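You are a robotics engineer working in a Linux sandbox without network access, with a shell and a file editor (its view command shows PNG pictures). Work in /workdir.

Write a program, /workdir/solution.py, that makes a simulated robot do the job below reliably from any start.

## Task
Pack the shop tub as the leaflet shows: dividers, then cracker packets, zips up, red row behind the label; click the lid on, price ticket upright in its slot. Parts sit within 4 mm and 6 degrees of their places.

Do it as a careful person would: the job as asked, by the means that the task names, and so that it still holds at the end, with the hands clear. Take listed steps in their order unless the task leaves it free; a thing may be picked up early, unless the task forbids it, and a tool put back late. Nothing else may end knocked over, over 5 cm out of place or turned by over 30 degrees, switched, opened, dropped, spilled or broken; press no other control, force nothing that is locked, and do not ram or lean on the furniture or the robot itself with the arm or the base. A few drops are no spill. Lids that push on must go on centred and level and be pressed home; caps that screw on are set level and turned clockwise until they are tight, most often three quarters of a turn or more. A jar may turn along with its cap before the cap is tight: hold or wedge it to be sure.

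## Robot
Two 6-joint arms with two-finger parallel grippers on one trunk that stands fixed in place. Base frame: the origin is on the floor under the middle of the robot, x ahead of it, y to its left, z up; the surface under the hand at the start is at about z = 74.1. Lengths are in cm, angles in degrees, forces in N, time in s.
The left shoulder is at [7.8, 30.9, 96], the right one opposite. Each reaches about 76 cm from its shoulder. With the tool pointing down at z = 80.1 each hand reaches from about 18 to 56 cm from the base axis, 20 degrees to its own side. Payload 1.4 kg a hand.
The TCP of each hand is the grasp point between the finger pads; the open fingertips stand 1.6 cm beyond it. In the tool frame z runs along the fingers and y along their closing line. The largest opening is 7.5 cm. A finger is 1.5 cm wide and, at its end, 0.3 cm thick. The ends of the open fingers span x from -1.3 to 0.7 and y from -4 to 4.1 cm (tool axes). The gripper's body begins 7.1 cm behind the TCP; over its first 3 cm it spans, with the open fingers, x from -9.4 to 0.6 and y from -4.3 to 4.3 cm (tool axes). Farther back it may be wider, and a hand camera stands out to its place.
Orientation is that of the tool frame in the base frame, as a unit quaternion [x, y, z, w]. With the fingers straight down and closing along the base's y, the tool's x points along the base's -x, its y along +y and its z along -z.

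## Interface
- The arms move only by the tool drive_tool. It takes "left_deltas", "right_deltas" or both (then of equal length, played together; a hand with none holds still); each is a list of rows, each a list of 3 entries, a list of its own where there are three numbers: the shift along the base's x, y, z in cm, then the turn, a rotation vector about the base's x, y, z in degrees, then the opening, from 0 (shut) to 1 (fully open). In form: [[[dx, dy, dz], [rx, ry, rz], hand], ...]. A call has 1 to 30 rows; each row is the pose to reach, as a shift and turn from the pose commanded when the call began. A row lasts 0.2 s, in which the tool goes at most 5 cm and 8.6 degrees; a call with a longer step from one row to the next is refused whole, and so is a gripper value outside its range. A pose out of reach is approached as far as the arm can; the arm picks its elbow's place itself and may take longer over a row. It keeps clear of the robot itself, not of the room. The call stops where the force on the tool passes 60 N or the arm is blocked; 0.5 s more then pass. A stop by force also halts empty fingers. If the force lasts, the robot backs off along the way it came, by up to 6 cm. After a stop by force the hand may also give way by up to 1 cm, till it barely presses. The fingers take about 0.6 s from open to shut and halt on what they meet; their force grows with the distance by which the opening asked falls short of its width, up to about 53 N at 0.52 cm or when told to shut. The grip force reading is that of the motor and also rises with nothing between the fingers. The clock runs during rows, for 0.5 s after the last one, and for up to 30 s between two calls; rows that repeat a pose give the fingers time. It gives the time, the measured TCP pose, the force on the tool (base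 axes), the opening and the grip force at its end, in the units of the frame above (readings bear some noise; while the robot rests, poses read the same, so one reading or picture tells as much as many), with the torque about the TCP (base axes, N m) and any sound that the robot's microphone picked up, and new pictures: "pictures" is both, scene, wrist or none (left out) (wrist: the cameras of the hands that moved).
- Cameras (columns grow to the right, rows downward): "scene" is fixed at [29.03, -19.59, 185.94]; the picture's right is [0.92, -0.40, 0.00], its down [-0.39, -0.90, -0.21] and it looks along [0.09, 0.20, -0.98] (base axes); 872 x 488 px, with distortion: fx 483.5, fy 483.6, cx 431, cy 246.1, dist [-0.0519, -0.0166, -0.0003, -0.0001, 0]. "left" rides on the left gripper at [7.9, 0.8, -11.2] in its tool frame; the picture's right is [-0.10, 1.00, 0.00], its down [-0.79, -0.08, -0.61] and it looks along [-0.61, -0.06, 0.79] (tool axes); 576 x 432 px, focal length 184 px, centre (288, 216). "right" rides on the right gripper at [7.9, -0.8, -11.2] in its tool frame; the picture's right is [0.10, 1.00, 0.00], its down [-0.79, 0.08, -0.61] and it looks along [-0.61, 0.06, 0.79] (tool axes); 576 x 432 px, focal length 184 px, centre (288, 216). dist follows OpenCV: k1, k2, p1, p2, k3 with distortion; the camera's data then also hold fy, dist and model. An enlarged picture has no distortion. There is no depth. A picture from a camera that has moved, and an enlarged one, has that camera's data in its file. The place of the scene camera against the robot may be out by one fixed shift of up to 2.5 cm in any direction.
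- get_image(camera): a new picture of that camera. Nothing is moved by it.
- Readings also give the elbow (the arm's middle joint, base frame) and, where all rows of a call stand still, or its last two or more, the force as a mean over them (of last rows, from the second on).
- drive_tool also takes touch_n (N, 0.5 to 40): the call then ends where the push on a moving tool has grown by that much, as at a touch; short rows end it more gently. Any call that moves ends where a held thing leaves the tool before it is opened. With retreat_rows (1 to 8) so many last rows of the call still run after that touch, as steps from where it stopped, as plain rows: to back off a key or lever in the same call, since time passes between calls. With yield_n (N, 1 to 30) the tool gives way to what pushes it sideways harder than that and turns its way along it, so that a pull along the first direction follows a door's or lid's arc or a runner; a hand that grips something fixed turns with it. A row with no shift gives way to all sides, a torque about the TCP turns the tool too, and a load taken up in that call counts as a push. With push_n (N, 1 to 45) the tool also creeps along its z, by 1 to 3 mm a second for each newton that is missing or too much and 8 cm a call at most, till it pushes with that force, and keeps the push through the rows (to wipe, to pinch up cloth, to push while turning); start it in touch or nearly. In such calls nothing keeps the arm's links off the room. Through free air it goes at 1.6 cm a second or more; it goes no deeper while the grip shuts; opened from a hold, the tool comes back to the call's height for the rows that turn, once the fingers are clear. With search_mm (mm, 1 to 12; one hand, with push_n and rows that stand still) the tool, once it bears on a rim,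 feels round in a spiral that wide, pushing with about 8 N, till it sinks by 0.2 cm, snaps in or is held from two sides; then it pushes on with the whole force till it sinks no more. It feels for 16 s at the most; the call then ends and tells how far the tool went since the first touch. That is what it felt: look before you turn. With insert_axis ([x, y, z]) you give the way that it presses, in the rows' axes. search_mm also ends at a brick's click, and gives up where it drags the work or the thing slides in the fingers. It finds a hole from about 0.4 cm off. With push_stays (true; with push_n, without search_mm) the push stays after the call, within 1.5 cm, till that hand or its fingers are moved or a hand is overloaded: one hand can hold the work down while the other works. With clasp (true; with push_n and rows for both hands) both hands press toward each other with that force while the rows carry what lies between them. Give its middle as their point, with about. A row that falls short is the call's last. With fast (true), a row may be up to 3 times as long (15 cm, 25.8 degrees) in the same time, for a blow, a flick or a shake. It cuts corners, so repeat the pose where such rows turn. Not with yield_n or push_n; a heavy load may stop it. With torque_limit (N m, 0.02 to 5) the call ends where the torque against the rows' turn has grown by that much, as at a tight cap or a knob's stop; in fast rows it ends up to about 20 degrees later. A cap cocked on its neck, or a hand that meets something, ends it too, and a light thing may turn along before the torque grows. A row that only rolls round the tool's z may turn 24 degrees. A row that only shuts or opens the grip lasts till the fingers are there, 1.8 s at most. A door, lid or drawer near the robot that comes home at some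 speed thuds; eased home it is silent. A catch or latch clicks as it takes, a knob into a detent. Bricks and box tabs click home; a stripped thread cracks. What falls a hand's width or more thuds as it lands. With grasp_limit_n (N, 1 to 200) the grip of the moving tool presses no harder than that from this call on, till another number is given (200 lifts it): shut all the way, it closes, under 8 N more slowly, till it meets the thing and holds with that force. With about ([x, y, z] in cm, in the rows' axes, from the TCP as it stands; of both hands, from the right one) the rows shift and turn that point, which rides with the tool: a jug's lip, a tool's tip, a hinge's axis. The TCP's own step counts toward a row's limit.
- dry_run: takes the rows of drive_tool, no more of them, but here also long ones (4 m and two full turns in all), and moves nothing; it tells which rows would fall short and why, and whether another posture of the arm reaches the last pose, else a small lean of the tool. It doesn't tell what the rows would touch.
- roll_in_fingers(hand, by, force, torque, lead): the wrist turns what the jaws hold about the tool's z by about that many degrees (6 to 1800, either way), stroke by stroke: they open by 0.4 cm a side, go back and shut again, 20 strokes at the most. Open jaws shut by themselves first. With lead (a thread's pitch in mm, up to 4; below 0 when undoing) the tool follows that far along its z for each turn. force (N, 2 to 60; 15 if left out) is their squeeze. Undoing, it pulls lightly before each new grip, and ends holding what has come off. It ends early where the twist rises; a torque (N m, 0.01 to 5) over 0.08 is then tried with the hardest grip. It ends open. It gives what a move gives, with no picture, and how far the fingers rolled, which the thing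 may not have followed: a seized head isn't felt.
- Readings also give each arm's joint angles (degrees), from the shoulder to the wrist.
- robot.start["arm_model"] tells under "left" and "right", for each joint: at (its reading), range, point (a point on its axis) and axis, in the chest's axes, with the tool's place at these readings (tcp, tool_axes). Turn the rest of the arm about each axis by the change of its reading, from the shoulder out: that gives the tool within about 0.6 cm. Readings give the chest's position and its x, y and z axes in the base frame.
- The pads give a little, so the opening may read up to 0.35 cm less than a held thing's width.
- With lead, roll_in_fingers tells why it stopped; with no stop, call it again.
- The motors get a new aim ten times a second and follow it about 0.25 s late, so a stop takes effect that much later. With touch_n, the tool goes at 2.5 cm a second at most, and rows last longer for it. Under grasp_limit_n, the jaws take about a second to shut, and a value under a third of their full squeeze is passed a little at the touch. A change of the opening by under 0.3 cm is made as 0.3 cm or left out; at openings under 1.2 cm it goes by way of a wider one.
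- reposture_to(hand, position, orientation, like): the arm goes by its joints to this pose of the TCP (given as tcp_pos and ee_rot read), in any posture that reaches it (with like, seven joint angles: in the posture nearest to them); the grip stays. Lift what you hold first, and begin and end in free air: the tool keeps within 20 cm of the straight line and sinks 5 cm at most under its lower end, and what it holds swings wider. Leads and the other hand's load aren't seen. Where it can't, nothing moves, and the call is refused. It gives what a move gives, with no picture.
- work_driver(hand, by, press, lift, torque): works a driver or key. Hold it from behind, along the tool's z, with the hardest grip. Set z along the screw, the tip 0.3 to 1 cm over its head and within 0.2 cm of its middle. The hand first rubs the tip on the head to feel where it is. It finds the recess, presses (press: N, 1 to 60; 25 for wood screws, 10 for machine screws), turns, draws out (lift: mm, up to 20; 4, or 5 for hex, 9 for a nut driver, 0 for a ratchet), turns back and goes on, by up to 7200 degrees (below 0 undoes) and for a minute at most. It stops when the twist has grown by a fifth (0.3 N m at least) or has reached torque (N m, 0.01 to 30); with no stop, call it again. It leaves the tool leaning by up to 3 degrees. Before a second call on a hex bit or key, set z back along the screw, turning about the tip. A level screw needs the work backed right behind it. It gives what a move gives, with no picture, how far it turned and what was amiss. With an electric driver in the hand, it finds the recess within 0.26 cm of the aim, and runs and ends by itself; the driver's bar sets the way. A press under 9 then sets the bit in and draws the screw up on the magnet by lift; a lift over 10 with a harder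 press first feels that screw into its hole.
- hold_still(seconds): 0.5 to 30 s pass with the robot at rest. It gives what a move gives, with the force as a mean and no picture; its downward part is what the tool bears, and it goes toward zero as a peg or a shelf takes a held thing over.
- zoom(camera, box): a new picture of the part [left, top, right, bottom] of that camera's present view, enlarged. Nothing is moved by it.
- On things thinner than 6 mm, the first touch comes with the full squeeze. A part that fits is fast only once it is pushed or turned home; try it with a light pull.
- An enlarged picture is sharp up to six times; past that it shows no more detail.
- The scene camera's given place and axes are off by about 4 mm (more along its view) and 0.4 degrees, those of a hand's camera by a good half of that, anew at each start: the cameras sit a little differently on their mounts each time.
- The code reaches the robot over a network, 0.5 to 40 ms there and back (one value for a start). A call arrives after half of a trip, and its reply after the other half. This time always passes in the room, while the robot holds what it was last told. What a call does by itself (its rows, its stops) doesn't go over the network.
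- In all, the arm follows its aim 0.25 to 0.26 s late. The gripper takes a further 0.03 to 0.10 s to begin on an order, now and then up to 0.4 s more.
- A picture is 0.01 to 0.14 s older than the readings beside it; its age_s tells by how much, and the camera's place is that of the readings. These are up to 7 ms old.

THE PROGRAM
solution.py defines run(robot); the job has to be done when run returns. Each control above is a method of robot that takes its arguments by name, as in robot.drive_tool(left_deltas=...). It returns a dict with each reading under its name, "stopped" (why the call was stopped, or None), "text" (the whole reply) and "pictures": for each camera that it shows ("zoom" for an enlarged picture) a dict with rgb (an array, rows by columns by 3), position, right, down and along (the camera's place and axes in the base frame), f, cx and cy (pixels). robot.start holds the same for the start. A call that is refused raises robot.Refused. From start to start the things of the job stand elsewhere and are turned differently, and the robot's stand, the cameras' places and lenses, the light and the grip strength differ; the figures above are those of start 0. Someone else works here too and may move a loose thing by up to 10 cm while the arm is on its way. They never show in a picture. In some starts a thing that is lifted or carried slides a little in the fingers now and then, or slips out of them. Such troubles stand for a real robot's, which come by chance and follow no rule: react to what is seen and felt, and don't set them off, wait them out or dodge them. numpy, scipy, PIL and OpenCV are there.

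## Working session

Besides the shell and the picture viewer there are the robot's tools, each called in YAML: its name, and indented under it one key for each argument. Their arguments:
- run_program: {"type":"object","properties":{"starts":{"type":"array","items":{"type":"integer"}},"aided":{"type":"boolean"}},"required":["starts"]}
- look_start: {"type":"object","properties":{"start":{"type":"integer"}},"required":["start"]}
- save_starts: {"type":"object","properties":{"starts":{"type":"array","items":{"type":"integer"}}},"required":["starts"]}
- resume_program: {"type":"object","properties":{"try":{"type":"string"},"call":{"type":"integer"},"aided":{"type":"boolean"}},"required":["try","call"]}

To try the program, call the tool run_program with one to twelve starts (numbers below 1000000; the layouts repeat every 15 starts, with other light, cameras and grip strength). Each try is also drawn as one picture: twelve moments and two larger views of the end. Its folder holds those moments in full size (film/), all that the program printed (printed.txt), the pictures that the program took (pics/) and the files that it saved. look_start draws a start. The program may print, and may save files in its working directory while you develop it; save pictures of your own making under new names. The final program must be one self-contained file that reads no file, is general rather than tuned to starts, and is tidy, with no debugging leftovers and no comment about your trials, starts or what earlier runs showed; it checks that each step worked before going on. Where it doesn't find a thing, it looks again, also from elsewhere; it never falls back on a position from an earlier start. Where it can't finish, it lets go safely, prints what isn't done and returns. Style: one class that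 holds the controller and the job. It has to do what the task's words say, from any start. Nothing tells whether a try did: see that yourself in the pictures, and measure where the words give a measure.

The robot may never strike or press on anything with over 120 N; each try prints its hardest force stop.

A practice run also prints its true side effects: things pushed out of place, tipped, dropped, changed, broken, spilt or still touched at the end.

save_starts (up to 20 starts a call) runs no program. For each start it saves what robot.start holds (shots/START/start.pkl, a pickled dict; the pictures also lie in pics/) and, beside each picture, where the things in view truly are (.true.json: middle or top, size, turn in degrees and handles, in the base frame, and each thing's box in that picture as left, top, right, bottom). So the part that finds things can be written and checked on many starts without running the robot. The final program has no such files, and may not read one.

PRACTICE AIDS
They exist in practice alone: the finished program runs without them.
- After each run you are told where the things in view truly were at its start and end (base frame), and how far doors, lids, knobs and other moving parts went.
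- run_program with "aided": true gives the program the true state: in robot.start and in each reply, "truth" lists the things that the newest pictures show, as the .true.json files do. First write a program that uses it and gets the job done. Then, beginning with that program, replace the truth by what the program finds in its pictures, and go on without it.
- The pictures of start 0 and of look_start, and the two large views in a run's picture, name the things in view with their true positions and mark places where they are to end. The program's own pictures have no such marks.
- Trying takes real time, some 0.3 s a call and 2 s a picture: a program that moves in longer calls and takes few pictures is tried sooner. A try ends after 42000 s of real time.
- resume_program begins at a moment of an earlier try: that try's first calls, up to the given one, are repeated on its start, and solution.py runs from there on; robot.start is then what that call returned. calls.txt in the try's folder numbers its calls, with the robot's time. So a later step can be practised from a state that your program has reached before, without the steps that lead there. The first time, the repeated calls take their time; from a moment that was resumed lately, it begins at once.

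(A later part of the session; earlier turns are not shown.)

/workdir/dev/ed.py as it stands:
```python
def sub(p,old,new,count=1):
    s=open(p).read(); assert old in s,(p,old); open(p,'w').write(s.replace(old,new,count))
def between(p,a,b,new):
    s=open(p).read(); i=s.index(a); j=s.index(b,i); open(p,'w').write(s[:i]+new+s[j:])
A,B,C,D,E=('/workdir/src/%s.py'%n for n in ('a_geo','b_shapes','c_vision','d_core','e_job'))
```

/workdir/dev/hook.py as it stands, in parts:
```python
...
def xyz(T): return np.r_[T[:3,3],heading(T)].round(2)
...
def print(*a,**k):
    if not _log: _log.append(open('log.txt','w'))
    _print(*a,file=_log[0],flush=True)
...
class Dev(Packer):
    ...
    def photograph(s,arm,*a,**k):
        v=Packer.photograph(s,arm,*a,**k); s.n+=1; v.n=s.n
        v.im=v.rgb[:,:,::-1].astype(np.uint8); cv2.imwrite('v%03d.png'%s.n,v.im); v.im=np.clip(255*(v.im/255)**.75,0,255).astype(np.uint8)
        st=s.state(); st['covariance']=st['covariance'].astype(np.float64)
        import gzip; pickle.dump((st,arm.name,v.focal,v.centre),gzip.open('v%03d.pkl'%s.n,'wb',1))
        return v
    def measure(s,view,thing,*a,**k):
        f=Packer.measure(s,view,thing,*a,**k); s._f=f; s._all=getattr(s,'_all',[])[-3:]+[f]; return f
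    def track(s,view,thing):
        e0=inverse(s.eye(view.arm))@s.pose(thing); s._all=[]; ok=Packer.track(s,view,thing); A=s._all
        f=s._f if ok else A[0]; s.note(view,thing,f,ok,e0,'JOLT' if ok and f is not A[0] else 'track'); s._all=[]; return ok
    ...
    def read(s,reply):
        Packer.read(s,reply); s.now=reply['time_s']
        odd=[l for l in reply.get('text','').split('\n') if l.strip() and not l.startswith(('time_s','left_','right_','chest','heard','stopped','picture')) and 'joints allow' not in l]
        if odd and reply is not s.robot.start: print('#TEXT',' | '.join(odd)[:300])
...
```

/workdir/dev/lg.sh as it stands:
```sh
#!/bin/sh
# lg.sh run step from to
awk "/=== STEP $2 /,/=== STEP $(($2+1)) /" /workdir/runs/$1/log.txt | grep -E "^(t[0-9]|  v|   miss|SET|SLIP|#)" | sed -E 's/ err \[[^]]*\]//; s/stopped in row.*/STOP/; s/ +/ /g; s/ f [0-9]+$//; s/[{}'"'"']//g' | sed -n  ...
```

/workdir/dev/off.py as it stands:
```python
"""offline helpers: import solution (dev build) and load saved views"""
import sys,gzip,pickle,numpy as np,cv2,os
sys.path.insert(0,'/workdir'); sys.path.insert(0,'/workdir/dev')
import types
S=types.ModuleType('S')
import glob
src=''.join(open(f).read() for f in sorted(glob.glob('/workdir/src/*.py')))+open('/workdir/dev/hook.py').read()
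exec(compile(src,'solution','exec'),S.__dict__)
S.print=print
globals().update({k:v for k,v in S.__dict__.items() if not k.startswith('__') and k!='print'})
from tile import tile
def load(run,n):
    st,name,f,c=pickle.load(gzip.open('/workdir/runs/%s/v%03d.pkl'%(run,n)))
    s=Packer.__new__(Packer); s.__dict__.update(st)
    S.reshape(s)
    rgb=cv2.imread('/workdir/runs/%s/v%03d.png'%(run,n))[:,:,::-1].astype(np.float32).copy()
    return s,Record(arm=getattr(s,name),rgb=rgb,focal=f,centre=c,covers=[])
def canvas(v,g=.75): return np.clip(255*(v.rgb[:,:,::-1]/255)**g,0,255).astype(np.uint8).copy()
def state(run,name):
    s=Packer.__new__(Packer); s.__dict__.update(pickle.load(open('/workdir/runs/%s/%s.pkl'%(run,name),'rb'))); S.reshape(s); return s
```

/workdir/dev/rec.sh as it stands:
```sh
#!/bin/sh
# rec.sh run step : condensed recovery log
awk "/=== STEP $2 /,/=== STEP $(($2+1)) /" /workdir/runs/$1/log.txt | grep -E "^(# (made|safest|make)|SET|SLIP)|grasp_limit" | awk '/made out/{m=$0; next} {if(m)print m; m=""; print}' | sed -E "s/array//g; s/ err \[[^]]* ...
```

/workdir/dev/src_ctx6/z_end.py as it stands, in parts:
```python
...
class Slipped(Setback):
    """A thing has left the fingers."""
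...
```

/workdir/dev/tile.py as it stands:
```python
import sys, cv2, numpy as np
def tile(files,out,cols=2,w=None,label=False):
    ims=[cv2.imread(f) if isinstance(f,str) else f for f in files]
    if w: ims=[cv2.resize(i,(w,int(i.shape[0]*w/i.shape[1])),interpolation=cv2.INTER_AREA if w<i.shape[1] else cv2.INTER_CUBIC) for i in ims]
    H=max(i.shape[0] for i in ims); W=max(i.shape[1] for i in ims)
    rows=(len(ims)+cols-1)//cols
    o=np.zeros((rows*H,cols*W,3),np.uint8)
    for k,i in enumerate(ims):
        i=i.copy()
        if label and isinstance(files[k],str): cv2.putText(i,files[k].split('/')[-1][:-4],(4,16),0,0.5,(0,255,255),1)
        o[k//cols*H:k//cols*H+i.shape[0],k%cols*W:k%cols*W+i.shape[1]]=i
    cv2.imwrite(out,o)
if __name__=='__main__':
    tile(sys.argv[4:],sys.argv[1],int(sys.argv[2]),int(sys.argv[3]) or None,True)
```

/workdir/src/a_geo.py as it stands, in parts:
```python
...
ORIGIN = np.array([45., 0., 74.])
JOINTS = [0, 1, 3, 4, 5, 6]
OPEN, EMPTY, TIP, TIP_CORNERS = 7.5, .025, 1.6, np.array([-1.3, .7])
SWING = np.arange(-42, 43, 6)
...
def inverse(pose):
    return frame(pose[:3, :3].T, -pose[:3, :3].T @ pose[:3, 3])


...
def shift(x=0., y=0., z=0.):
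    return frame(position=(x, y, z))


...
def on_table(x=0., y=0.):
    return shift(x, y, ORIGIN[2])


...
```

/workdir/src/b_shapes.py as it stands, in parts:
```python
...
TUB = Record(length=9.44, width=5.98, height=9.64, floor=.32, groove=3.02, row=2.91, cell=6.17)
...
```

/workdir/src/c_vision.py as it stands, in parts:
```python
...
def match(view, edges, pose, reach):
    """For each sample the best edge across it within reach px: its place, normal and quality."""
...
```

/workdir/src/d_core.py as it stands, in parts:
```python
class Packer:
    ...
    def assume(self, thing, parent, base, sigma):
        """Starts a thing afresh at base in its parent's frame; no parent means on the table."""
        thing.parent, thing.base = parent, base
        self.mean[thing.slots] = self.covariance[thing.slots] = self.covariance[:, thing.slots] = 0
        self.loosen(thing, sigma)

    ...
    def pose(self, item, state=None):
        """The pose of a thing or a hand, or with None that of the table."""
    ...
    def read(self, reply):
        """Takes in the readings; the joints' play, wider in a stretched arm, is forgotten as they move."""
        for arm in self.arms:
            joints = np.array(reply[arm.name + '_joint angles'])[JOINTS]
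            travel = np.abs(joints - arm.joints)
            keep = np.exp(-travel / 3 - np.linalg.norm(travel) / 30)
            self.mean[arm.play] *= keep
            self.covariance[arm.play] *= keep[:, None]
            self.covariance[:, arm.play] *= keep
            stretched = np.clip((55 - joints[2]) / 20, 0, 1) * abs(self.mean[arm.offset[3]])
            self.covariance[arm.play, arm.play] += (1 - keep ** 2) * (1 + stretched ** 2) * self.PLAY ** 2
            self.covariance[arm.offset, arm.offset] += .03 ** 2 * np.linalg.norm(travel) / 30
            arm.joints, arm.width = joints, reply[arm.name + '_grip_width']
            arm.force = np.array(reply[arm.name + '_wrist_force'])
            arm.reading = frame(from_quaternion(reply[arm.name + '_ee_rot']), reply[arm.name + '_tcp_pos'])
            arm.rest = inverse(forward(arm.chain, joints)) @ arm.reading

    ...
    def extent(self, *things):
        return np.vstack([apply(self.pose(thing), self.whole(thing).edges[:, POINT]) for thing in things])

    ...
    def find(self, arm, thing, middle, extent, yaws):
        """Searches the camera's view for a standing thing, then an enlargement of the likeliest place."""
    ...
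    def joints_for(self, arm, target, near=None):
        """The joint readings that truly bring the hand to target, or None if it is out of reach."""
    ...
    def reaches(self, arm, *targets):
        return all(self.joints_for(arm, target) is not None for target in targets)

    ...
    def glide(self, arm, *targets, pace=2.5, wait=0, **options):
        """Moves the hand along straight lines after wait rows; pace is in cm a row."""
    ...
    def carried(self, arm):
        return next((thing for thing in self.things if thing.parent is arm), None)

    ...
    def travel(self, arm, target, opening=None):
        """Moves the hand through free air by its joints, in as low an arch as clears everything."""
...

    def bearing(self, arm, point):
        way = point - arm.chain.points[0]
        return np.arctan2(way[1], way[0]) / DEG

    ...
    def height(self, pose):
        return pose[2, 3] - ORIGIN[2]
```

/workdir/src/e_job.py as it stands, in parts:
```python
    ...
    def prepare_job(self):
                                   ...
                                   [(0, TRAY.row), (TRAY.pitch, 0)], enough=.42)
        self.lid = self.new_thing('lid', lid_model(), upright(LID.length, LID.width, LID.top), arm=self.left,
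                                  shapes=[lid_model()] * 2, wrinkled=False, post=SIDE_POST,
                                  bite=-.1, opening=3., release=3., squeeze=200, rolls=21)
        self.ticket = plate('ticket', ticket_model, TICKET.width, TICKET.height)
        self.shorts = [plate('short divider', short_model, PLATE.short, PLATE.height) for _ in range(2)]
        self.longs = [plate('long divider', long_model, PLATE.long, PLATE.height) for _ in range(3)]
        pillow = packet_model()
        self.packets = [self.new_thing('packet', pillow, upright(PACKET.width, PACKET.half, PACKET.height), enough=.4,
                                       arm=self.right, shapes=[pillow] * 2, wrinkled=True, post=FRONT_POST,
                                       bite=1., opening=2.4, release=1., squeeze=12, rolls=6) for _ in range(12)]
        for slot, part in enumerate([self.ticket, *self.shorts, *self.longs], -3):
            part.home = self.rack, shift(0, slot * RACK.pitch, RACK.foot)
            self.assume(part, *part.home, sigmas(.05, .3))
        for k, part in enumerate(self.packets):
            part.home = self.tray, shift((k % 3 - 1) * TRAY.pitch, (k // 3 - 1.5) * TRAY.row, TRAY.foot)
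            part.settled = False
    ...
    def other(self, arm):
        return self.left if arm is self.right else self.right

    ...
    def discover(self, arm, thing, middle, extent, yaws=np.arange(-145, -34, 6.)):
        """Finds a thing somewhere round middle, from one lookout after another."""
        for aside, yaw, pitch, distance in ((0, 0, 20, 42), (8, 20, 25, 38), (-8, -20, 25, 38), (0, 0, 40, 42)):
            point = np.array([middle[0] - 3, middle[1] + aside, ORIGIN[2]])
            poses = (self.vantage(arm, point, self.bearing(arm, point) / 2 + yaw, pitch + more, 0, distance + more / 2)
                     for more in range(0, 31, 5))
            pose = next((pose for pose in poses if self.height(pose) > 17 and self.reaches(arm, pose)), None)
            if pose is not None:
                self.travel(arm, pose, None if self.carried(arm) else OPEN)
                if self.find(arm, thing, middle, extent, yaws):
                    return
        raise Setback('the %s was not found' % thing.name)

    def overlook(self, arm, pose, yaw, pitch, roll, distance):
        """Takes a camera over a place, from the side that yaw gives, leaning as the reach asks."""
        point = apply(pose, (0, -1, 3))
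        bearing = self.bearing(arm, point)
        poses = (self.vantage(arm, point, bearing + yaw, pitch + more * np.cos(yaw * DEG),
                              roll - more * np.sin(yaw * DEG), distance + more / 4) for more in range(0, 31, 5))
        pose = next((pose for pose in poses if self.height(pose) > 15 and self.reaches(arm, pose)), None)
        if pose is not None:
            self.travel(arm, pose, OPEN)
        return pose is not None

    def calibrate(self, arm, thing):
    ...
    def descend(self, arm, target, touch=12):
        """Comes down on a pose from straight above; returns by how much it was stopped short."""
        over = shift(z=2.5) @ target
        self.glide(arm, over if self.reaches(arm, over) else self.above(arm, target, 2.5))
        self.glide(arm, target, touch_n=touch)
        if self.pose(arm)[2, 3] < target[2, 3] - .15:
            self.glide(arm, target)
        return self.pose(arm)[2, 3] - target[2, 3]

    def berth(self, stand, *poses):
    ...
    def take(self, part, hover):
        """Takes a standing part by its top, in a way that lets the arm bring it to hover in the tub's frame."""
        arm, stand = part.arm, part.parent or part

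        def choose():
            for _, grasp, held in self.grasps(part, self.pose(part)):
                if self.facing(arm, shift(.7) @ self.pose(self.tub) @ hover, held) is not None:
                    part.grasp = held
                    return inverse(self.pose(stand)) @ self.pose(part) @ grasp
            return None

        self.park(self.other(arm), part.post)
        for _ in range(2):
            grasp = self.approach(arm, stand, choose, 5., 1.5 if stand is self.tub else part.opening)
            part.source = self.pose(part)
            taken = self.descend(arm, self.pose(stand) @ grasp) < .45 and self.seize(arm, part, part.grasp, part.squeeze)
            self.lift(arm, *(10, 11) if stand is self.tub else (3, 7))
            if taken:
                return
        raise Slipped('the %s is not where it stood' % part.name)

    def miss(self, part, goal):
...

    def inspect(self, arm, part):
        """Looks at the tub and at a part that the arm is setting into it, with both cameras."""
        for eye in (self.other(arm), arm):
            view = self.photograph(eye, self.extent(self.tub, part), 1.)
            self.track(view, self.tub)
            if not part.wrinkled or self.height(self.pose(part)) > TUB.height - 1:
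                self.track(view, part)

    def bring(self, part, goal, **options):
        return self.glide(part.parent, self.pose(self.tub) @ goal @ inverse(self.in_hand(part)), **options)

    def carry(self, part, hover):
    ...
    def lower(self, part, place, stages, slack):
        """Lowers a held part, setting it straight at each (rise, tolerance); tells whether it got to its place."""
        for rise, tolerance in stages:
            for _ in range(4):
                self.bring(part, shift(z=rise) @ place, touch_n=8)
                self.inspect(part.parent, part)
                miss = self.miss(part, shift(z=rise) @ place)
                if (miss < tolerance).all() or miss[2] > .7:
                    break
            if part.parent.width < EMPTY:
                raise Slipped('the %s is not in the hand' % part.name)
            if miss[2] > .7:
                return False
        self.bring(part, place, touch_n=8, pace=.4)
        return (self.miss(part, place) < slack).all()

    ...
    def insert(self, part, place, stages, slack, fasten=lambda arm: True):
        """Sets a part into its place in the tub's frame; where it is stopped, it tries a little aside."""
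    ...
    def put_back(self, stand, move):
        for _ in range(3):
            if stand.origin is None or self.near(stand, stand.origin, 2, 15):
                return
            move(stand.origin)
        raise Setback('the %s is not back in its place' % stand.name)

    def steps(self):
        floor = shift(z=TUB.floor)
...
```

View /tmp/a.png

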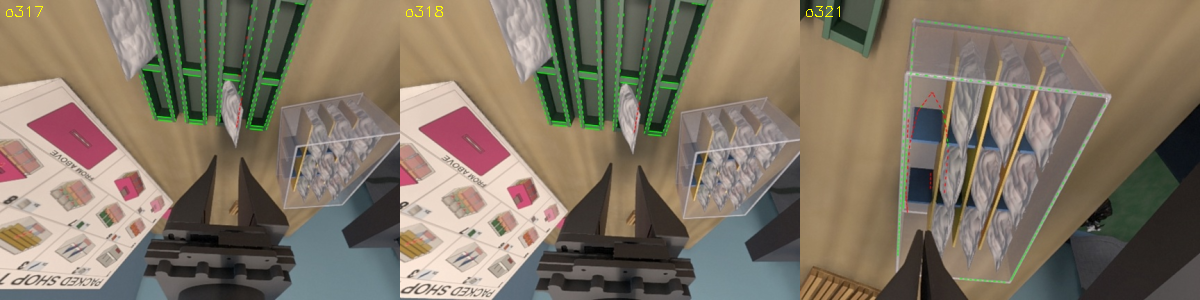

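```bash
cd /workdir; cat > dev/held.py <<'EOF'
import re,glob,sys,numpy as np,collections
R=collections.defaultdict(list)
for f in sorted(sum((glob.glob('/workdir/runs/%s_*/log.txt'%b) for b in sys.argv[1:]),[])):
    L=open(f).read().split('\n')
    for i,l in enumerate(L):
        m=re.match(r't(\S+) (\w) .* w (\S+) F .*grasp_limit_n\': (12|200)\}',l)
        if not m: continue
        sc=[]
        for k in L[i+1:i+60]:
            if 'grasp_limit' in k or k.startswith(('SLIP','===')) : sc=[];break
            if k.startswith('   miss'): break
            q=re.match(r'  v(\d+) (\w) \w+ (?:\w+ )?(packet|divider|lid|ticket) (\w+) sc (\S+) n (\S+)',k)
            if q: sc.append((q[2],float(q[5]),q[3],q[1]))
        if len(sc)>=3: R[sc[-1][2]].append((float(m[3]),[s[1] for s in sc[-3:]],f.split('/')[-2],sc[-1][3]))
for k,v in R.items():
    w=np.array([x[0] for x in v]); s=np.array([x[1] for x in v])
    print(k,len(v),'w',np.percentile(w,[0,5,50,95,100]).round(2),'other',np.percentile(s[:,1],[1,3,10,50]).round(2),'own',np.percentile(s[:,2],[1,3,10,50]).round(2))
    for x in sorted(v,key=lambda x:max(x[1][1:]))[:7 if k=='packet' else 3]: print('   ',x)
EOF
python3 dev/held.py 049 052 059 063; cd runs/063_start100;  python3 ../../dev/tile.py /tmp/a.png 4 300 o342.jpg o343.jpg o354.jpg o355.jpg
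```

```text
divider 196 w [0.07 0.08 0.1  0.13 0.27] other [0.67 0.7  0.76 0.85] own [0.7  0.74 0.81 0.91]
    (0.08, [0.67, 0.64, 0.73], '063_start100', '069')
    (0.1, [0.72, 0.7, 0.77], '059_start81', '065')
    (0.12, [0.78, 0.77, 0.8], '049_start63', '050')
packet 307 w [0.03 0.03 0.07 0.14 0.18] other [0.29 0.51 0.64 0.87] own [0.36 0.46 0.59 0.75]
    (0.09, [0.19, 0.08, 0.12], '063_start108', '321')
    (0.07, [0.0, 0.0, 0.18], '063_start94', '291')
    (0.07, [0.36, 0.28, 0.36], '063_start95', '140')
    (0.04, [0.21, 0.23, 0.41], '063_start100', '358')
    (0.06, [0.48, 0.52, 0.6], '049_start60', '153')
    (0.03, [0.53, 0.59, 0.62], '063_start102', '186')
    (0.1, [0.56, 0.56, 0.63], '052_start75', '494')
lid 24 w [1.42 1.43 1.55 1.84 1.91] other [0.51 0.66 0.89 1.  ] own [0.63 0.74 0.84 0.93]
    (1.84, [0.44, 0.44, 0.57], '049_start59', '232')
    (1.61, [0.81, 0.85, 0.97], '052_start68', '1172')
    (1.53, [1.0, 0.97, 0.91], '063_start99', '375')
ticket 14 w [0.07 0.08 0.1  0.11 0.11] other [0.24 0.31 0.47 0.92] own [0.72 0.73 0.79 0.92]
    (0.1, [0.55, 0.56, 0.71], '049_start63', '243')
    (0.08, [0.21, 0.46, 0.86], '049_start56', '245')
    (0.09, [0.41, 0.5, 0.87], '049_start58', '250')
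```

View /tmp/a.png

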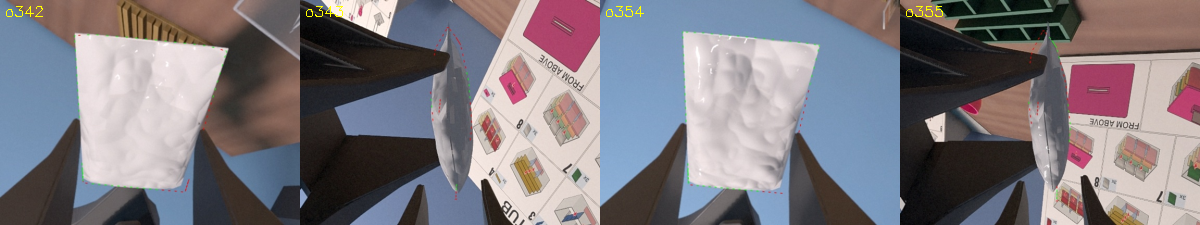

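```bash
cd /workdir; for k in 8 12; do echo "-- 102 $k"; sh dev/rec.sh 063_start102 $k | cut -c1-90;  done; for k in 9 11 14; do sh dev/rec.sh 063_start102 $k | cut -c1-90; done;  grep "truth err" runs/063_start102/log.txt | cut -c1-190 | head -7; echo "-- 95 8"; sh dev/rec.sh 063_start95 8 | cut -c1-90; echo "-- 97 8"; sh dev/rec.sh 063_start97 8 | cut -c1-90;  echo "-- 101 16"; sh dev/rec.sh 063_start101 16 | cut -c1-90
```

```text
-- 102 8
t344.7 r [ 54.33 -14.07 84.06] w 0.03 F [ 0.4 -0.8 -0.2] lim 12 
SLIP at step 8 red packet t 347.6 [ 50.82 -8.41 86.56 -91.75]
v110 [ 51.7 -13.3 80.1] yaw -91 tilt 53 M 1.74 flip 1.17
risk 0.3 left cost 0.00 op 2.0 [0.  0.  9.5] z [ 0.77 -0.23 -0.6 ]
v129 [ 52.2 -13.6 80.2] yaw -91 tilt 45 M 1.59 flip 1.05
risk 0.0 right cost 0.00 op 2.0 [0.  0.  9.5] z [ 0.69 0.34 -0.64]
t654.5 r [ 48.82 -13.99 84.3 ] w 0.03 F [-1.7 -0.2 1.4] lim 12 
-- 102 12
t980.9 r [ 56.99 -27.95 83.86] w 0.03 F [-3. 0.3 0.3] lim 12 
SLIP at step 12 orange packet t 984.9 [ 54.48 -19.04 85.97 -49.23]
v211 [ 54.5 -28.5 80.1] yaw -88 tilt 52 M 1.64 flip 1.09
risk 4.2 right cost 0.40 op 2.0 [0.  0.  9.5] z [ 0.65 -0.33 -0.68]
# make_room False
t1137.3 r [ 50.24 -28.23 83.25] w 0.14 F [-0.5 0.6 0.7] lim 12 
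t705.5 r [ 47.63 -22.11 77.12] w 0.44 F [0.8 0.8 0.3] lim 30 
t726.3 r [ 54.97 -14.27 84.25] w 0.03 F [-0.8 0. 0.2] lim 12 
t945.6 r [ 51.26 -21.78 84.01] w 0.03 F [-0.3 -0.6 0.2] lim 12 
t1369.3 r [ 52.38 -14.73 84.1 ] w 0.03 F [ 0. 0. -0.4] lim 12 
# truth err [-0.2  0.   0.1] yaw -91.0 tilt 53 
# truth err [-0.   0.2  0. ] yaw -93.0 tilt 45 
# truth err [-0.  -0.   0.1] yaw -82.0 tilt 0 
# truth err [-0.2  0.1  0.1] yaw -88.0 tilt 51 
# truth err [-0. -0. -0.] yaw -80.0 tilt 57 
# truth err [ 21.1 -20.5   0.1] yaw 89.0 tilt 0 [(34.7, 5.4, 79.4, 89.0, 0), (37.6, -6.5, 79.4, 89.0, 0), (37.6, -0.6, 79.4, -91.0, 0)]
# truth err [ 19.1 -20.   -0.1] yaw 89.0 tilt 0 [(34.7, 5.4, 79.4, 89.0, 0), (37.6, -6.5, 79.4, 89.0, 0), (37.6, -0.6, 79.4, -91.0, 0)]
-- 95 8
t349.2 r [ 39.63 -38.81 83.93] w 0.1 F [0. 0.7 0. ] lim 12 
SLIP at step 8 red packet t 355.3 [ 39.39 -19.38 87.6 11.88]
v110 [ 32.6 -22.6 76.7] yaw 5 tilt 91 M 1.75 flip 1.04
risk 0.0 right cost 1.00 op 2.8 [-2.4 0.  2.3] z [ 0.01 0.  -1. ]
t489.1 r [ 34.7 -22.78 79.15] w 1.94 F [ 0.1 -0.2 1.1] lim 12 
t517.0 l [40.2 3.48 98.45] w 0.0 F [-1.1 -0.4 1.7] lim 12 
t545.0 l [40.88 3.54 98.51] w 0.0 F [ 0. 1.1 -0.1] lim 12 
t574.0 l [40.32 3.27 98.42] w 0.02 F [0.3 0. 0.1] lim 12 
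t603.2 l [40.72 3.62 98.11] w 0.07 F [ 0.1 -0.1 -0.1] lim 12 
t661.2 r [ 36.73 -10.86 83.91] w 0.27 F [-0.5 -0.7 1.6] lim 30 
-- 97 8
t374.0 r [ 42.93 -23.6 83.95] w 0.06 F [-0.1 -0.3 0.6] lim 12 
SLIP at step 8 red packet t 380.3 [ 31.46 0.75 84.91 -89.98]
v124 [31. 0.3 78.6] yaw -94 tilt 12 M 0.81 flip 0.65
risk 2.8 right cost 0.00 op 2.0 [0.  0.  9.5] z [-0.14 0.13 -0.98]
# make_room False
t525.4 r [31.76 0.86 84.02] w 0.0 F [-0.4 -0.7 10.4] lim 12 
v183 [30.8 1. 79.2] yaw -91 tilt 19 M 1.02 flip 0.65
risk 0.0 left cost 0.00 op 2.0 [0.  0.  9.5] z [ 0.3  -0.3  -0.91]
t983.1 l [29.56 1.07 84.12] w 0.63 F [0.4 0.6 0.5] lim 12 
SETBACK step 8 Setbackthe tub was not found
SETBACK step 8 Setbackthe tub was not found
SETBACK step 8 Setbackthe tub was not found
-- 101 16
t1132.4 r [ 50.65 -18.26 83.9 ] w 0.08 F [1. 0.1 2.1] lim 12 
SLIP at step 16 white packet t 1136.9 [ 41.22 -7.18 85.06 -89.16]
v261 [41.4 -4.9 82.2] yaw -80 tilt 57 M 1.84 flip 1.19
risk 2.6 right cost 1.17 op 2.8 [2.4 0.  4.2] z [-0.1  0.74 -0.67]
# make_room False
t1286.4 r [41.84 -6.08 84.21] w 1.56 F [ 1. 0.3 -0.1] lim 12 
t1313.6 l [44.39 4.23 99.77] w 0.0 F [-0.5 -0.1 0.3] lim 12 
t1341.6 l [ 44.38 4.2 100.18] w 0.08 F [-0.6 -0.3 -0.1] lim 12 
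SETBACK step 16 Setbackthe tub was not found
SETBACK step 16 Setbackthe tub was not found
SETBACK step 16 Setbackthe tub was not found
```

```bash
cd /workdir; grep "truth err" runs/063_start97/log.txt | cut -c1-60; sh dev/lg.sh 063_start101 16 | awk '/t1341.6/{p=1} p' | head -12 | cut -c1-110; sh dev/lg.sh 063_start101 16 | awk '/safest/{p=1} p' | grep "^t" | head -8 | cut -c1-110; cd runs; python3 ../dev/tile.py /tmp/a.png 4 320 063_start97/o119.jpg 063_start97/o178.jpg 063_start101/o256.jpg 063_start101/o264.jpg
```

```text
# truth err [-0.5 -0.4 -0.2] yaw -90.0 tilt 0 
# truth err [-0.3  0.   0.5] yaw -90.0 tilt 14 
t1341.6 l [ 44.38 4.2 100.18] w 0.08 F [-0.6 -0.3 -0.1] grasp_limit_n: 12 
t1342.7 r [42.03 -0.81 98.27] w 3.0 F [ 0.5 0.4 -0.3] 
t1344.8 r [ 36.48 -4.45 100.55] w 3.0 F [ 0.2 0.8 -0.1] 
t1350.5 r [ 14.96 -11.78 103.98] w 1.22 F [-0.1 0.5 1.4] 
 v277 r track tub FAIL sc 0.08 n 17 sur 0.8 d [ 0.12 -0.24 -0.23 -0.27 -0.18 0.05]
 v278 r cand 4.7s [ 40.96 -3.64 73.64 -82.06] tub ok sc 0.32 n 60 sur 1.8 d [0. 0. 0. 0. 0. 0.]
 v279 r cand 2.1s [ 40.7 -5.26 73.98 -78.58] tub ok sc 0.27 n 52 sur 0.1 d [0. 0. 0. 0. 0. 0.]
t1358.3 l [ 28.07 25.26 106.03] w 0.08 F [ 0.2 -0.4 -0.6] 
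t1361.2 r [ 24.48 -4.24 102.7 ] w 7.49 F [-0.1 -0.3 -0.2] 
 v280 r cand 3.2s [ 40.29 -5.01 73.84 -82.14] tub ok sc 0.34 n 63 sur 0.6 d [0. 0. 0. 0. 0. 0.]
 v281 r cand 3.4s [ 40.35 -5.04 73.8 -81.87] tub ok sc 0.31 n 58 sur 1.0 d [0. 0. 0. 0. 0. 0.]
t1364.6 r [26.61 -0.02 98.27] w 7.49 F [-0.3 -0.6 -0.2] 
t1272.3 r [41.87 -9.26 93.9 ] w 3.0 F [ 1.3 -0.4 0.7] 
t1276.6 r [41.88 -9.33 87.1 ] w 3.0 F [ 0.2 0.2 -0.3] touch_n: 10 
t1278.8 r [41.92 -7.49 85.63] w 3.0 F [ 0. 0.3 -0.4] touch_n: 10 
t1280.7 r [41.52 -6.12 84.23] w 3.0 F [-0.3 -0.4 -0.3] touch_n: 8 
t1286.4 r [41.84 -6.08 84.21] w 1.56 F [ 1. 0.3 -0.1] grasp_limit_n: 12 
t1288.5 r [41.54 -6.56 94.29] w 1.6 F [ 0.4 0.1 -5.2] 
t1297.2 r [42.21 -0.81 97.99] w 0.0 F [0.4 0.3 0.2] 
t1302.7 l [ 42.91 9.74 105.47] w 2.39 F [-1.4 0.2 -1.3] 
```

View /tmp/a.png

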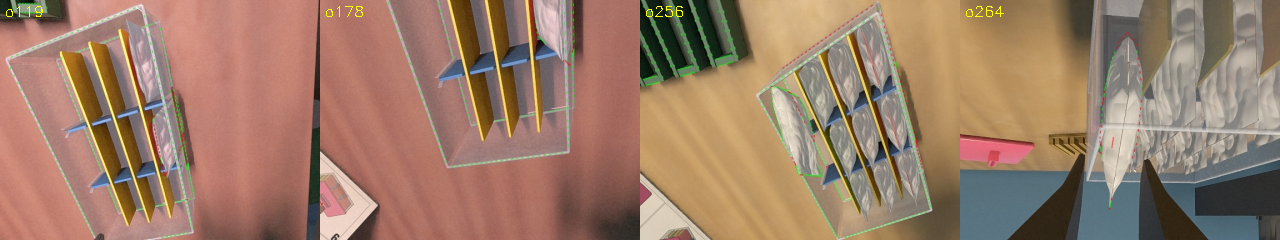

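```bash
cd /workdir; sh dev/lg.sh 063_start96 20 | awk '/SLIP/{exit} {print}' | tail -22 | cut -c1-105; sh dev/rec.sh 063_start96 20 | head -3;  grep "made out" runs/063_start96/log.txt | tail -12 | head -5 | cut -c1-90; echo; sh dev/lg.sh 063_start100 20 | awk '/SLIP/{exit} {print}' | tail -14 | cut -c1-105
```

```text
t1886.7 r [ 28.03 -24.91 106.09] w 1.15 F [ 0.7 -0.9 0.9] 
t1890.4 l [ 52.13 31.49 104.46] w 7.46 F [-1.2 -0.1 -0.2] 
 v374 l cand 2.0s [ 72.77 32.54 73.9 -92.84] lid ok sc 1.00 n 116 sur 0.2 d [0. 0. 0. 0. 0. 0.]
 v375 l cand 2.0s [ 72.65 32.37 74.11 -92.98] lid ok sc 0.83 n 96 sur 0.5 d [0. 0. 0. 0. 0. 0.]
t1900.8 l [73.23 32.8 82.77] w 0.0 F [-1.5 -0.9 -0.1] 
 v376 l JOLT lid ok sc 0.93 n 88 sur 7.1 d [-1.18 1.5 0.03 1.48 0.59 1.27]
t1903.1 l [74.49 33.56 78.64] w 0.0 F [-3. 0.2 0.3] 
t1905.2 l [74.93 33.57 77.61] w 0.0 F [-0.7 0.8 1.4] push_n: 3 
t1908.0 l [70. 33.46 77.39] w 0.0 F [ 3.5 -1.2 2. ] push_n: 3 
t1908.9 l [68.91 33.81 77.58] w 0.0 F [3.1 0.7 0.7] 
t1910.6 l [67.95 33.85 83.59] w 0.0 F [ 0.9 -0.2 -1. ] 
 v377 l track lid ok sc 0.81 n 84 sur 1.1 d [-0.99 -0.55 0.03 0.04 0.15 2.53]
t1915.1 l [67.94 33.67 82.03] w 3.01 F [ 1.3 -0.6 0.2] 
 v378 l track lid ok sc 0.93 n 82 sur 4.2 d [-0.89 1.03 -0.02 1.72 0.41 1.04]
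t1916.4 l [68.64 33.71 79.42] w 3.01 F [ 1.9 0. -0.8] 
t1918.1 l [68.17 33.69 77.32] w 3.01 F [-4.1 0.1 7.9] touch_n: 12 
t1919.6 l [67.95 33.84 83.68] w 3.01 F [ 2.2 -0.5 0.3] 
t1920.7 l [68. 33.52 81.8 ] w 3.01 F [-3.7 -0.2 -0.6] 
 v379 l track lid ok sc 0.96 n 82 sur 3.6 d [-0.79 1.04 -0.07 1.75 0.28 0.78]
t1921.7 l [68.62 33.88 79.56] w 3.01 F [ 3.2 -0.3 -1.2] 
t1923.6 l [68.2 33.66 77.63] w 3.01 F [ 0.1 -0.2 2. ] touch_n: 12 STOP
t1925.2 l [68.17 33.73 84.03] w 3.01 F [2.7 0.1 0.7] 
SLIP at step 20 lid t 1925.2 [ 67.98 33.53 74. -89.7 ]
v457 [68. 34. 75.6] yaw -89 tilt 8 M 0.35 flip 0.24
SETBACK step 20 Setbackthe lid has fallen and was not found
# made out lid v 469 [68.1 33.8 75.4] yaw -90 tilt 0 M 0.71 flip 0.59 next 0.59 67s
# made out lid v 475 [67.9 34.3 75.3] yaw -90 tilt 1 M 0.86 flip 0.66 next 0.74 44s
# made out lid v 481 [68.1 34.6 75.4] yaw -89 tilt 2 M 0.51 flip 0.39 next 0.38 71s
# made out lid v 487 [68.  33.6 75.5] yaw -90 tilt 1 M 1.09 flip 0.56 next 0.00 92s
# made out lid v 493 [67.5 34.3 76.7] yaw -90 tilt 6 M 0.51 flip 0.40 next 0.39 87s

t1779.5 l [65.33 32.59 76.65] w 0.0 F [ 2. -0.3 3.4] push_n: 3 thud
t1780.4 l [64.28 32.28 76.69] w 0.0 F [1.2 0.7 2.8] thud
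t1782.1 l [63.08 32.21 82.55] w 0.0 F [ 0.3 -0.3 0. ] thud
 v377 l track lid ok sc 0.96 n 105 sur 2.6 d [ 0.77 -1.68 -0.12 -0.12 -0.09 -3.39]
t1786.9 l [63.3 34.19 82. ] w 3.0 F [-1.2 0.2 0.2] 
 v378 l track lid ok sc 0.72 n 65 sur 3.3 d [-0.08 0.04 0.79 -0.12 0.75 -1.4 ]
t1788.0 l [63.2 34.34 79.63] w 3.0 F [2.8 0. 0.5] 
t1789.7 l [63.35 34.28 77.31] w 3.0 F [-1.5 0.4 1. ] touch_n: 12 
t1791.2 l [63.4 34.28 83.9 ] w 3.0 F [ 2.8 0.4 -0.9] 
t1793.2 l [63.37 34.27 81.99] w 3.0 F [-1.1 -0.4 -0.1] 
 v379 l track lid ok sc 0.73 n 66 sur 1.9 d [-0.13 0.04 0.66 0.01 0.61 -0.88]
t1794.3 l [63.12 34.41 79.39] w 3.0 F [ 3.1 0. -0.8] 
t1795.8 l [63.49 34.37 77.33] w 3.0 F [-3.6 -1.1 2.4] touch_n: 12 
t1797.4 l [63.47 34.35 84.11] w 3.0 F [-0.7 0.3 -0.3] 
```

```bash
cd /workdir/dev; cat > t_p.py <<'EOF'
from off import *
for run,ns in (('063_start96',(375,376,377,378,379)),('063_start100',(376,377,378,379))):
    for n in ns:
        s,v=load(run,n); a=s.left; sd=np.sqrt(np.diag(s.covariance)); p0=s.pose(s.lid); ok=s.track(v,s.lid)
        print(n,'j',a.joints.round(0),'off',s.mean[a.offset].round(1),'play',s.mean[a.play],'sd',sd[a.play][[0,3]],'lid',xyz(s.pose(s.lid)),'sc %.2f'%s.measure(v,s.lid).score)
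    s=state(run,'s06'); print('s06 off',s.mean[s.left.offset].round(1),s.mean[s.left.base],xyz(s.pose(s.lid)))
    s=state(run,'s19'); print('s19 off',s.mean[s.left.offset].round(1),s.mean[s.left.base],xyz(s.pose(s.lid)))
EOF
python3 t_p.py; cd ../runs; python3 ../dev/tile.py /tmp/a.png 3 400 063_start96/o378.jpg 063_start100/o377.jpg 063_start100/o378.jpg
```

```text
375 j [-0. 24. 61. 60. 92. -0.] off [-0.9 -0.  -0.6  5.4 -2.3  0.4] play [-0.02 -0.03 -0.02  0.02  0.01  0.02] sd [0.15 0.25] lid [ 72.78  32.47  73.99 -92.85] sc 0.83
376 j [ -2.  69.  38.  34.  74. -95.] off [-0.9  0.  -0.6  5.4 -2.2  0.4] play [ 0.52 -0.5   0.24  1.67 -0.42  0.2 ] sd [0.66 1.13] lid [ 73.35  32.68  74.   -92.26] sc 0.93
377 j [ -3.  50.  74.  16.  74. -96.] off [-0.9  0.  -0.6  5.4 -2.3  0.4] play [ 0.04  0.01  0.   -0.   -0.11  0.05] sd [0.16 0.25] lid [ 67.91  33.46  74.   -89.8 ] sc 0.81
378 j [ -2.  67.  37.  50.  77. -93.] off [-0.8  0.  -0.7  5.4 -2.3  0.4] play [ 0.59 -0.49  0.27  2.02 -0.45 -0.26] sd [0.73 1.22] lid [ 67.95  33.5   74.   -89.74] sc 0.93
379 j [ -2.  68.  36.  51.  76. -93.] off [-0.8  0.1 -0.7  5.4 -2.3  0.4] play [ 0.71 -0.56  0.25  2.05 -0.36 -0.16] sd [0.76 1.33] lid [ 67.98  33.53  74.   -89.7 ] sc 0.96
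s06 off [-0.8 -0.2 -0.1  5.1 -2.1  0.4] [ 1.86  0.83 -1.14] [ 73.08  32.97  74.   -92.44]
s19 off [-0.9 -0.  -0.6  5.4 -2.3  0.4] [ 1.57  0.65 -1.19] [ 72.78  32.82  74.   -92.42]
376 j [ -2.  70.  40.  29. 104.  69.] off [ 0.9  0.5 -0.4 -4.1  4.  -1. ] play [-0.79  0.86  0.06 -1.29 -0.2   0.07] sd [0.44 0.57] lid [  70.68   35.18   74.   -114.03] sc 0.93
377 j [ -1.  49.  83.   8. 105.  70.] off [ 0.9  0.4 -0.5 -4.1  4.  -1. ] play [-0.04 -0.03 -0.03 -0.03  0.   -0.01] sd [0.15 0.25] lid [  63.29   34.35   74.   -117.43] sc 0.95
378 j [ -4.  71.  31.  57. 100.  60.] off [ 0.9  0.4 -0.4 -4.1  4.  -1. ] play [-0.11  0.66  0.24 -0.3  -0.12  1.4 ] sd [0.63 1.06] lid [  63.28   34.33   74.   -117.53] sc 0.72
379 j [ -4.  69.  34.  55. 100.  60.] off [ 0.9  0.5 -0.4 -4.1  4.  -1. ] play [-0.06  0.54  0.2  -0.22 -0.13  1.09] sd [0.58 1.06] lid [  63.27   34.33   74.   -117.59] sc 0.73
s06 off [ 0.7  0.2 -0.1 -4.2  4.1 -1.3] [-3.63 -0.5  -0.67] [  78.53   35.92   74.   -114.78]
s19 off [ 0.9  0.2 -0.6 -3.9  4.1 -1.3] [-3.85 -0.5  -0.79] [  78.22   35.76   74.   -114.85]
```

View /tmp/a.png

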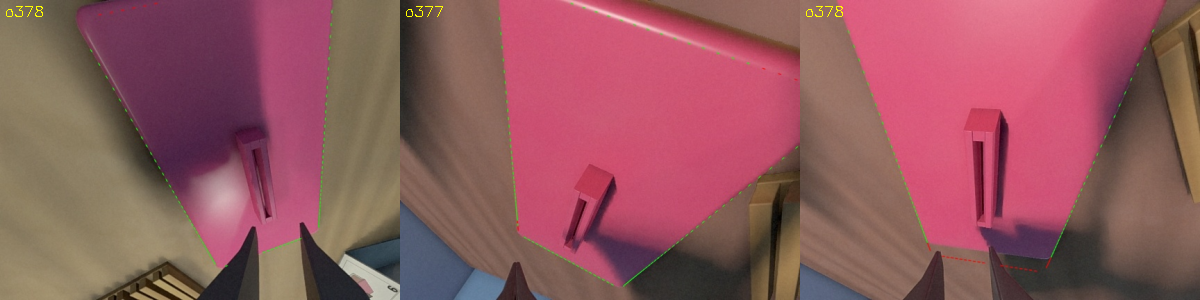

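```bash
cd /workdir; cat > /tmp/p.py <<'EOF'
import sys; sys.path.insert(0,'/workdir/dev')
from ed import *
# stretched arm keeps its play
sub(D,'''        """Takes in the readings; the joints' play, wider in a stretched arm, is forgotten as they move."""''',
'''        """Takes in the readings. Moving joints forget their play; in a stretched arm it is wider and lasts longer."""''')
sub(D,"""            travel = np.abs(joints - arm.joints)
            keep = np.exp(-travel / 3 - np.linalg.norm(travel) / 30)
""","""            travel, stretch = np.abs(joints - arm.joints), np.clip((BENT - joints[2]) / 20, 0, 1)
            keep = np.exp(-(travel / 3 + np.linalg.norm(travel) / 30) / (1 + 20 * stretch))
""")
sub(D,"""            stretched = np.clip((55 - joints[2]) / 20, 0, 1) * abs(self.mean[arm.offset[3]])
            self.covariance[arm.play, arm.play] += (1 - keep ** 2) * (1 + stretched ** 2) * self.PLAY ** 2
""","""            play = self.PLAY * np.hypot(1, stretch * self.mean[arm.offset[3]])
            self.covariance[arm.play, arm.play] += (1 - keep ** 2) * play ** 2
""")
sub(A,"JOINTS = [0, 1, 3, 4, 5, 6]\n","JOINTS, BENT = [0, 1, 3, 4, 5, 6], 55\n")
sub(D,"""    def bearing(self, arm, point):
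""",'''    def lookout(self, arm, poses):
        """Takes a camera to the first of the poses that is high enough, if possible with the elbow well bent."""
        poses = [pose for pose in poses if self.height(pose) > 16 and self.reaches(arm, pose)]
        if poses:
            pose = max(poses, key=lambda pose: min(self.joints_for(arm, pose)[2], BENT))
            self.travel(arm, pose, None if self.carried(arm) else OPEN)
        return bool(poses)

    def bearing(self, arm, point):
''')
sub(E,"""            pose = next((pose for pose in poses if self.height(pose) > 17 and self.reaches(arm, pose)), None)
            if pose is not None:
                self.travel(arm, pose, None if self.carried(arm) else OPEN)
                if self.find(arm, thing, middle, extent, yaws):
                    return
""","""            if self.lookout(arm, poses) and self.find(arm, thing, middle, extent, yaws):
                return
""")
sub(E,"""        pose = next((pose for pose in poses if self.height(pose) > 15 and self.reaches(arm, pose)), None)
        if pose is not None:
            self.travel(arm, pose, OPEN)
        return pose is not None
""","""        return self.lookout(arm, poses)
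""")
sub(E,"""        self.glide(arm, target, touch_n=touch)
        if self.pose(arm)[2, 3] < target[2, 3] - .15:
            self.glide(arm, target)
        return self.pose(arm)[2, 3] - target[2, 3]
""","""        for _ in range(3):
            self.glide(arm, target, touch_n=touch)
            short = self.pose(arm)[2, 3] - target[2, 3]
            if short > -.15 and (short < .3 or arm.force[2] > 4):
                break
        return short
""")
sub(E,"""        raise Slipped('the %s is not where it stood' % part.name)
""","""        raise (Setback if stand is part else Slipped)('the %s could not be taken' % part.name)
""")
# presence in the hand is seen, not felt
between(E,"    def inspect(self","    def bring(self",'''    def inspect(self, arm, part):
        """Looks at the tub and at a part that the arm is setting into it; tells whether a camera saw the part."""
        seen = False
        for eye in (self.other(arm), arm):
            view = self.photograph(eye, self.extent(self.tub, part), 1.)
            self.track(view, self.tub)
            if not part.wrinkled or self.height(self.pose(part)) > TUB.height - 1:
                seen |= self.track(view, part)
        return seen

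''')
sub(E,"""                self.inspect(part.parent, part)
                miss = self.miss(part, shift(z=rise) @ place)
""","""                if not self.inspect(part.parent, part) and rise == stages[0][0]:
                    self.assume(part, None, inverse(on_table()) @ part.source, np.zeros(6))
                    raise Slipped('the %s has not come with the hand' % part.name)
                miss = self.miss(part, shift(z=rise) @ place)
""")
sub(E,"""            if part.parent.width < EMPTY:
                raise Slipped('the %s is not in the hand' % part.name)
""","")
sub(E,"PACKET.height), enough=.4,","PACKET.height), enough=.45,")
EOF
python3 /tmp/p.py; for a in 94 100 103 104; do echo "-- $a"; grep -E "made out ticket|SLIP at step 21" runs/063_start$a/log.txt | head -5 | sed -E 's/# made out ticket//; s/ +/ /g' | cut -c1-80; done; sh dev/rec.sh 063_start95 21 | cut -c1-90;  sh dev/rec.sh 063_start108 21 | cut -c1-75 | head -12
```

```text
-- 94
SLIP at step 21 ticket t 2169.2 [ 41.31 14.54 88.1 -79.13]
 v 399 [37.4 8.7 76.3] yaw -6 tilt 28 M 0.58 flip 0.48 next 0.55 72s
 v 407 [39.4 8.4 76.4] yaw 178 tilt 16 M 0.48 flip 0.40 next 0.46 76s
 v 413 [40.3 19.8 80.5] yaw -55 tilt 46 M 0.53 flip 0.42 next 0.51 45s
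 v 421 [70.8 7.5 76.9] yaw -83 tilt 137 M 0.56 flip 0.40 next 0.50 73s
-- 100
SLIP at step 21 ticket t 2090.0 [ 40.28 32.99 81.45 -77.01]
 v 432 [39.6 32.6 80.4] yaw -56 tilt 46 M 0.53 flip 0.35 next 0.49 99s
 v 438 [40.1 33.1 78.2] yaw -76 tilt 13 M 0.57 flip 0.43 next 0.47 51s
 v 446 [39.2 33.2 81.1] yaw -89 tilt 37 M 0.49 flip 0.25 next 0.44 76s
 v 454 [40. 32.8 80.1] yaw -77 tilt 13 M 0.49 flip 0.29 next 0.48 76s
-- 103
SLIP at step 21 ticket t 2321.9 [ 42.47 17.65 87.11 -78.05]
 v 430 [41.4 25.9 77.3] yaw 110 tilt 12 M 0.55 flip 0.38 next 0.33 62s
 v 438 [41.5 26.1 78. ] yaw -73 tilt 17 M 0.50 flip 0.43 next 0.35 60s
 v 444 [38.4 10.9 78.1] yaw 163 tilt 46 M 0.55 flip 0.47 next 0.48 79s
 v 452 [69.9 5.3 76.7] yaw -97 tilt 35 M 0.38 flip 0.33 next 0.35 94s
-- 104
SLIP at step 21 ticket t 2052.8 [ 34.36 -0.21 87.21 -90.09]
 v 423 [34.2 -0.1 87.2] yaw -89 tilt 6 M 0.87 flip 0.71 next 0.34 88s
 v 429 [34.3 -0.1 87.4] yaw -90 tilt 173 M 0.70 flip 0.63 next 0.27 76s
 v 435 [34.2 -0.2 87.1] yaw -90 tilt 173 M 0.83 flip 0.59 next 0.50 47s
 v 443 [34.2 -0.1 87.4] yaw -90 tilt 173 M 0.72 flip 0.62 next 0.35 90s
t2128.6 l [37.68 26.08 79.08] w 0.1 F [-0.8 0.7 0.3] lim 200 
SLIP at step 21 ticket t 2135.9 [ 36.34 5.54 90.95 117.69]
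v427 [32.6 17. 74.4] yaw 135 tilt 85 M 0.87 flip 0.34
risk 0.0 left cost 1.20 op 6.8 [ 0.  -1.5 1.2] z [-0.1  -0.03 -0.99]
t2267.1 l [33.71 17.66 75.23] w 5.95 F [-0.7 0.1 1. ] lim 4 
t2292.4 r [42.66 -1.35 97.78] w 0.1 F [-0.7 -1.1 0.7] lim 200 
SETBACK step 21 Setbackthe ticket does not go into its place
SETBACK step 21 Setbackthe ticket does not go into its place
SETBACK step 21 Setbackthe ticket does not go into its place
t2170.5 l [44.73 32.68 79.01] w 0.11 F [-0.3 0.6 2.6] lim 200 
SLIP at step 21 ticket t 2172.2 [ 44.69 32.68 81.39 -118.48]
v428 [42.5 34.1 75.3] yaw -119 tilt 114 M 0.93 flip 0.47
risk 0.0 left cost 1.20 op 6.8 [0.  1.5 1.2] z [ 0.35 -0.21 -0.91]
t2293.1 l [43.18 33.71 76.88] w 0.0 F [-0.7 0.1 -0.3] lim 4 
v447 [40.8 31.5 75.2] yaw 61 tilt 113 M 0.97 flip 0.54
risk 0.0 left cost 1.20 op 6.8 [ 0.  -1.5 1.2] z [ 0.33 -0.2  -0.92]
t2422.3 l [41.33 31.26 76.8 ] w 0.0 F [-0.2 0. -0.5] lim 4 
v466 [40.7 31.4 75.3] yaw 61 tilt 112 M 0.97 flip 0.54
risk 0.0 left cost 1.45 op 6.8 [-0.  -1.8 1.6] z [ 0.1  -0.08 -0.99]
t2552.3 l [40.87 31.32 77. ] w 0.0 F [-1. 0.1 -0.8] lim 4 
v485 [40.7 31.5 75.3] yaw 61 tilt 113 M 1.00 flip 0.53
```

```bash
cd /workdir/runs; python3 ../dev/tile.py /tmp/a.png 4 320 063_start94/o408.jpg 063_start100/o433.jpg 063_start100/o437.jpg 063_start103/o433.jpg 063_start103/o435.jpg 063_start104/o426.jpg 063_start104/o428.jpg 063_start95/o445.jpg; sh ../dev/lg.sh 063_start95 21 | awk '/t2292.4/{p=1} p' | grep -E "ticket|miss|STOP" | sed -n 3,14p | cut -c1-100
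```

```text
 v439 r JOLT ticket ok sc 0.94 n 26 sur 1.1 d [ 0.24 -0.03 0.13 0.41 -0.71 -0.52]
 miss [-0.28 -0.23 0.44 0.85 0.25 0.26] own [ 0.15 -0.07 0.11 -0.4 1.25 1.26]
 v440 l track ticket ok sc 0.91 n 30 sur 0.8 d [-0.14 0. -0.19 -0.15 0.32 0.4 ]
 v441 r track ticket ok sc 0.88 n 23 sur 0.2 d [ 0.01 -0. -0.01 0.12 -0.09 -0.06]
 miss [-0.51 -0.13 -0.27 -0.05 0.03 0.22] own [ 0.03 -0.11 -0.09 -0.43 1.5 1.59]
 v442 l track ticket ok sc 0.79 n 26 sur 0.2 d [ 0. -0.01 -0.03 -0.06 -0.02 0.15]
 v443 r track ticket ok sc 0.85 n 22 sur 0.2 d [ 0. -0.01 0. 0.01 -0.02 -0.04]
 miss [ 0.26 0.1 -0.02 -0.61 0.36 0.16] own [-0.09 -0.13 0.04 -0.61 1.95 1.65]
 v444 l track ticket ok sc 0.89 n 28 sur 1.9 d [-0.01 0.09 0.07 0.08 0.08 0.04]
 v445 r track ticket ok sc 0.88 n 23 sur 0.1 d [ 0. -0. 0. 0. 0.01 -0.02]
 miss [-0.22 0.11 0.17 0.08 0.2 -0.03] own [-0.1 -0.13 0.06 -0.64 2.01 1.68]
 v446 l track ticket ok sc 0.92 n 29 sur 0.2 d [ 0.03 -0.02 0.02 -0.07 0.1 0.07]
```

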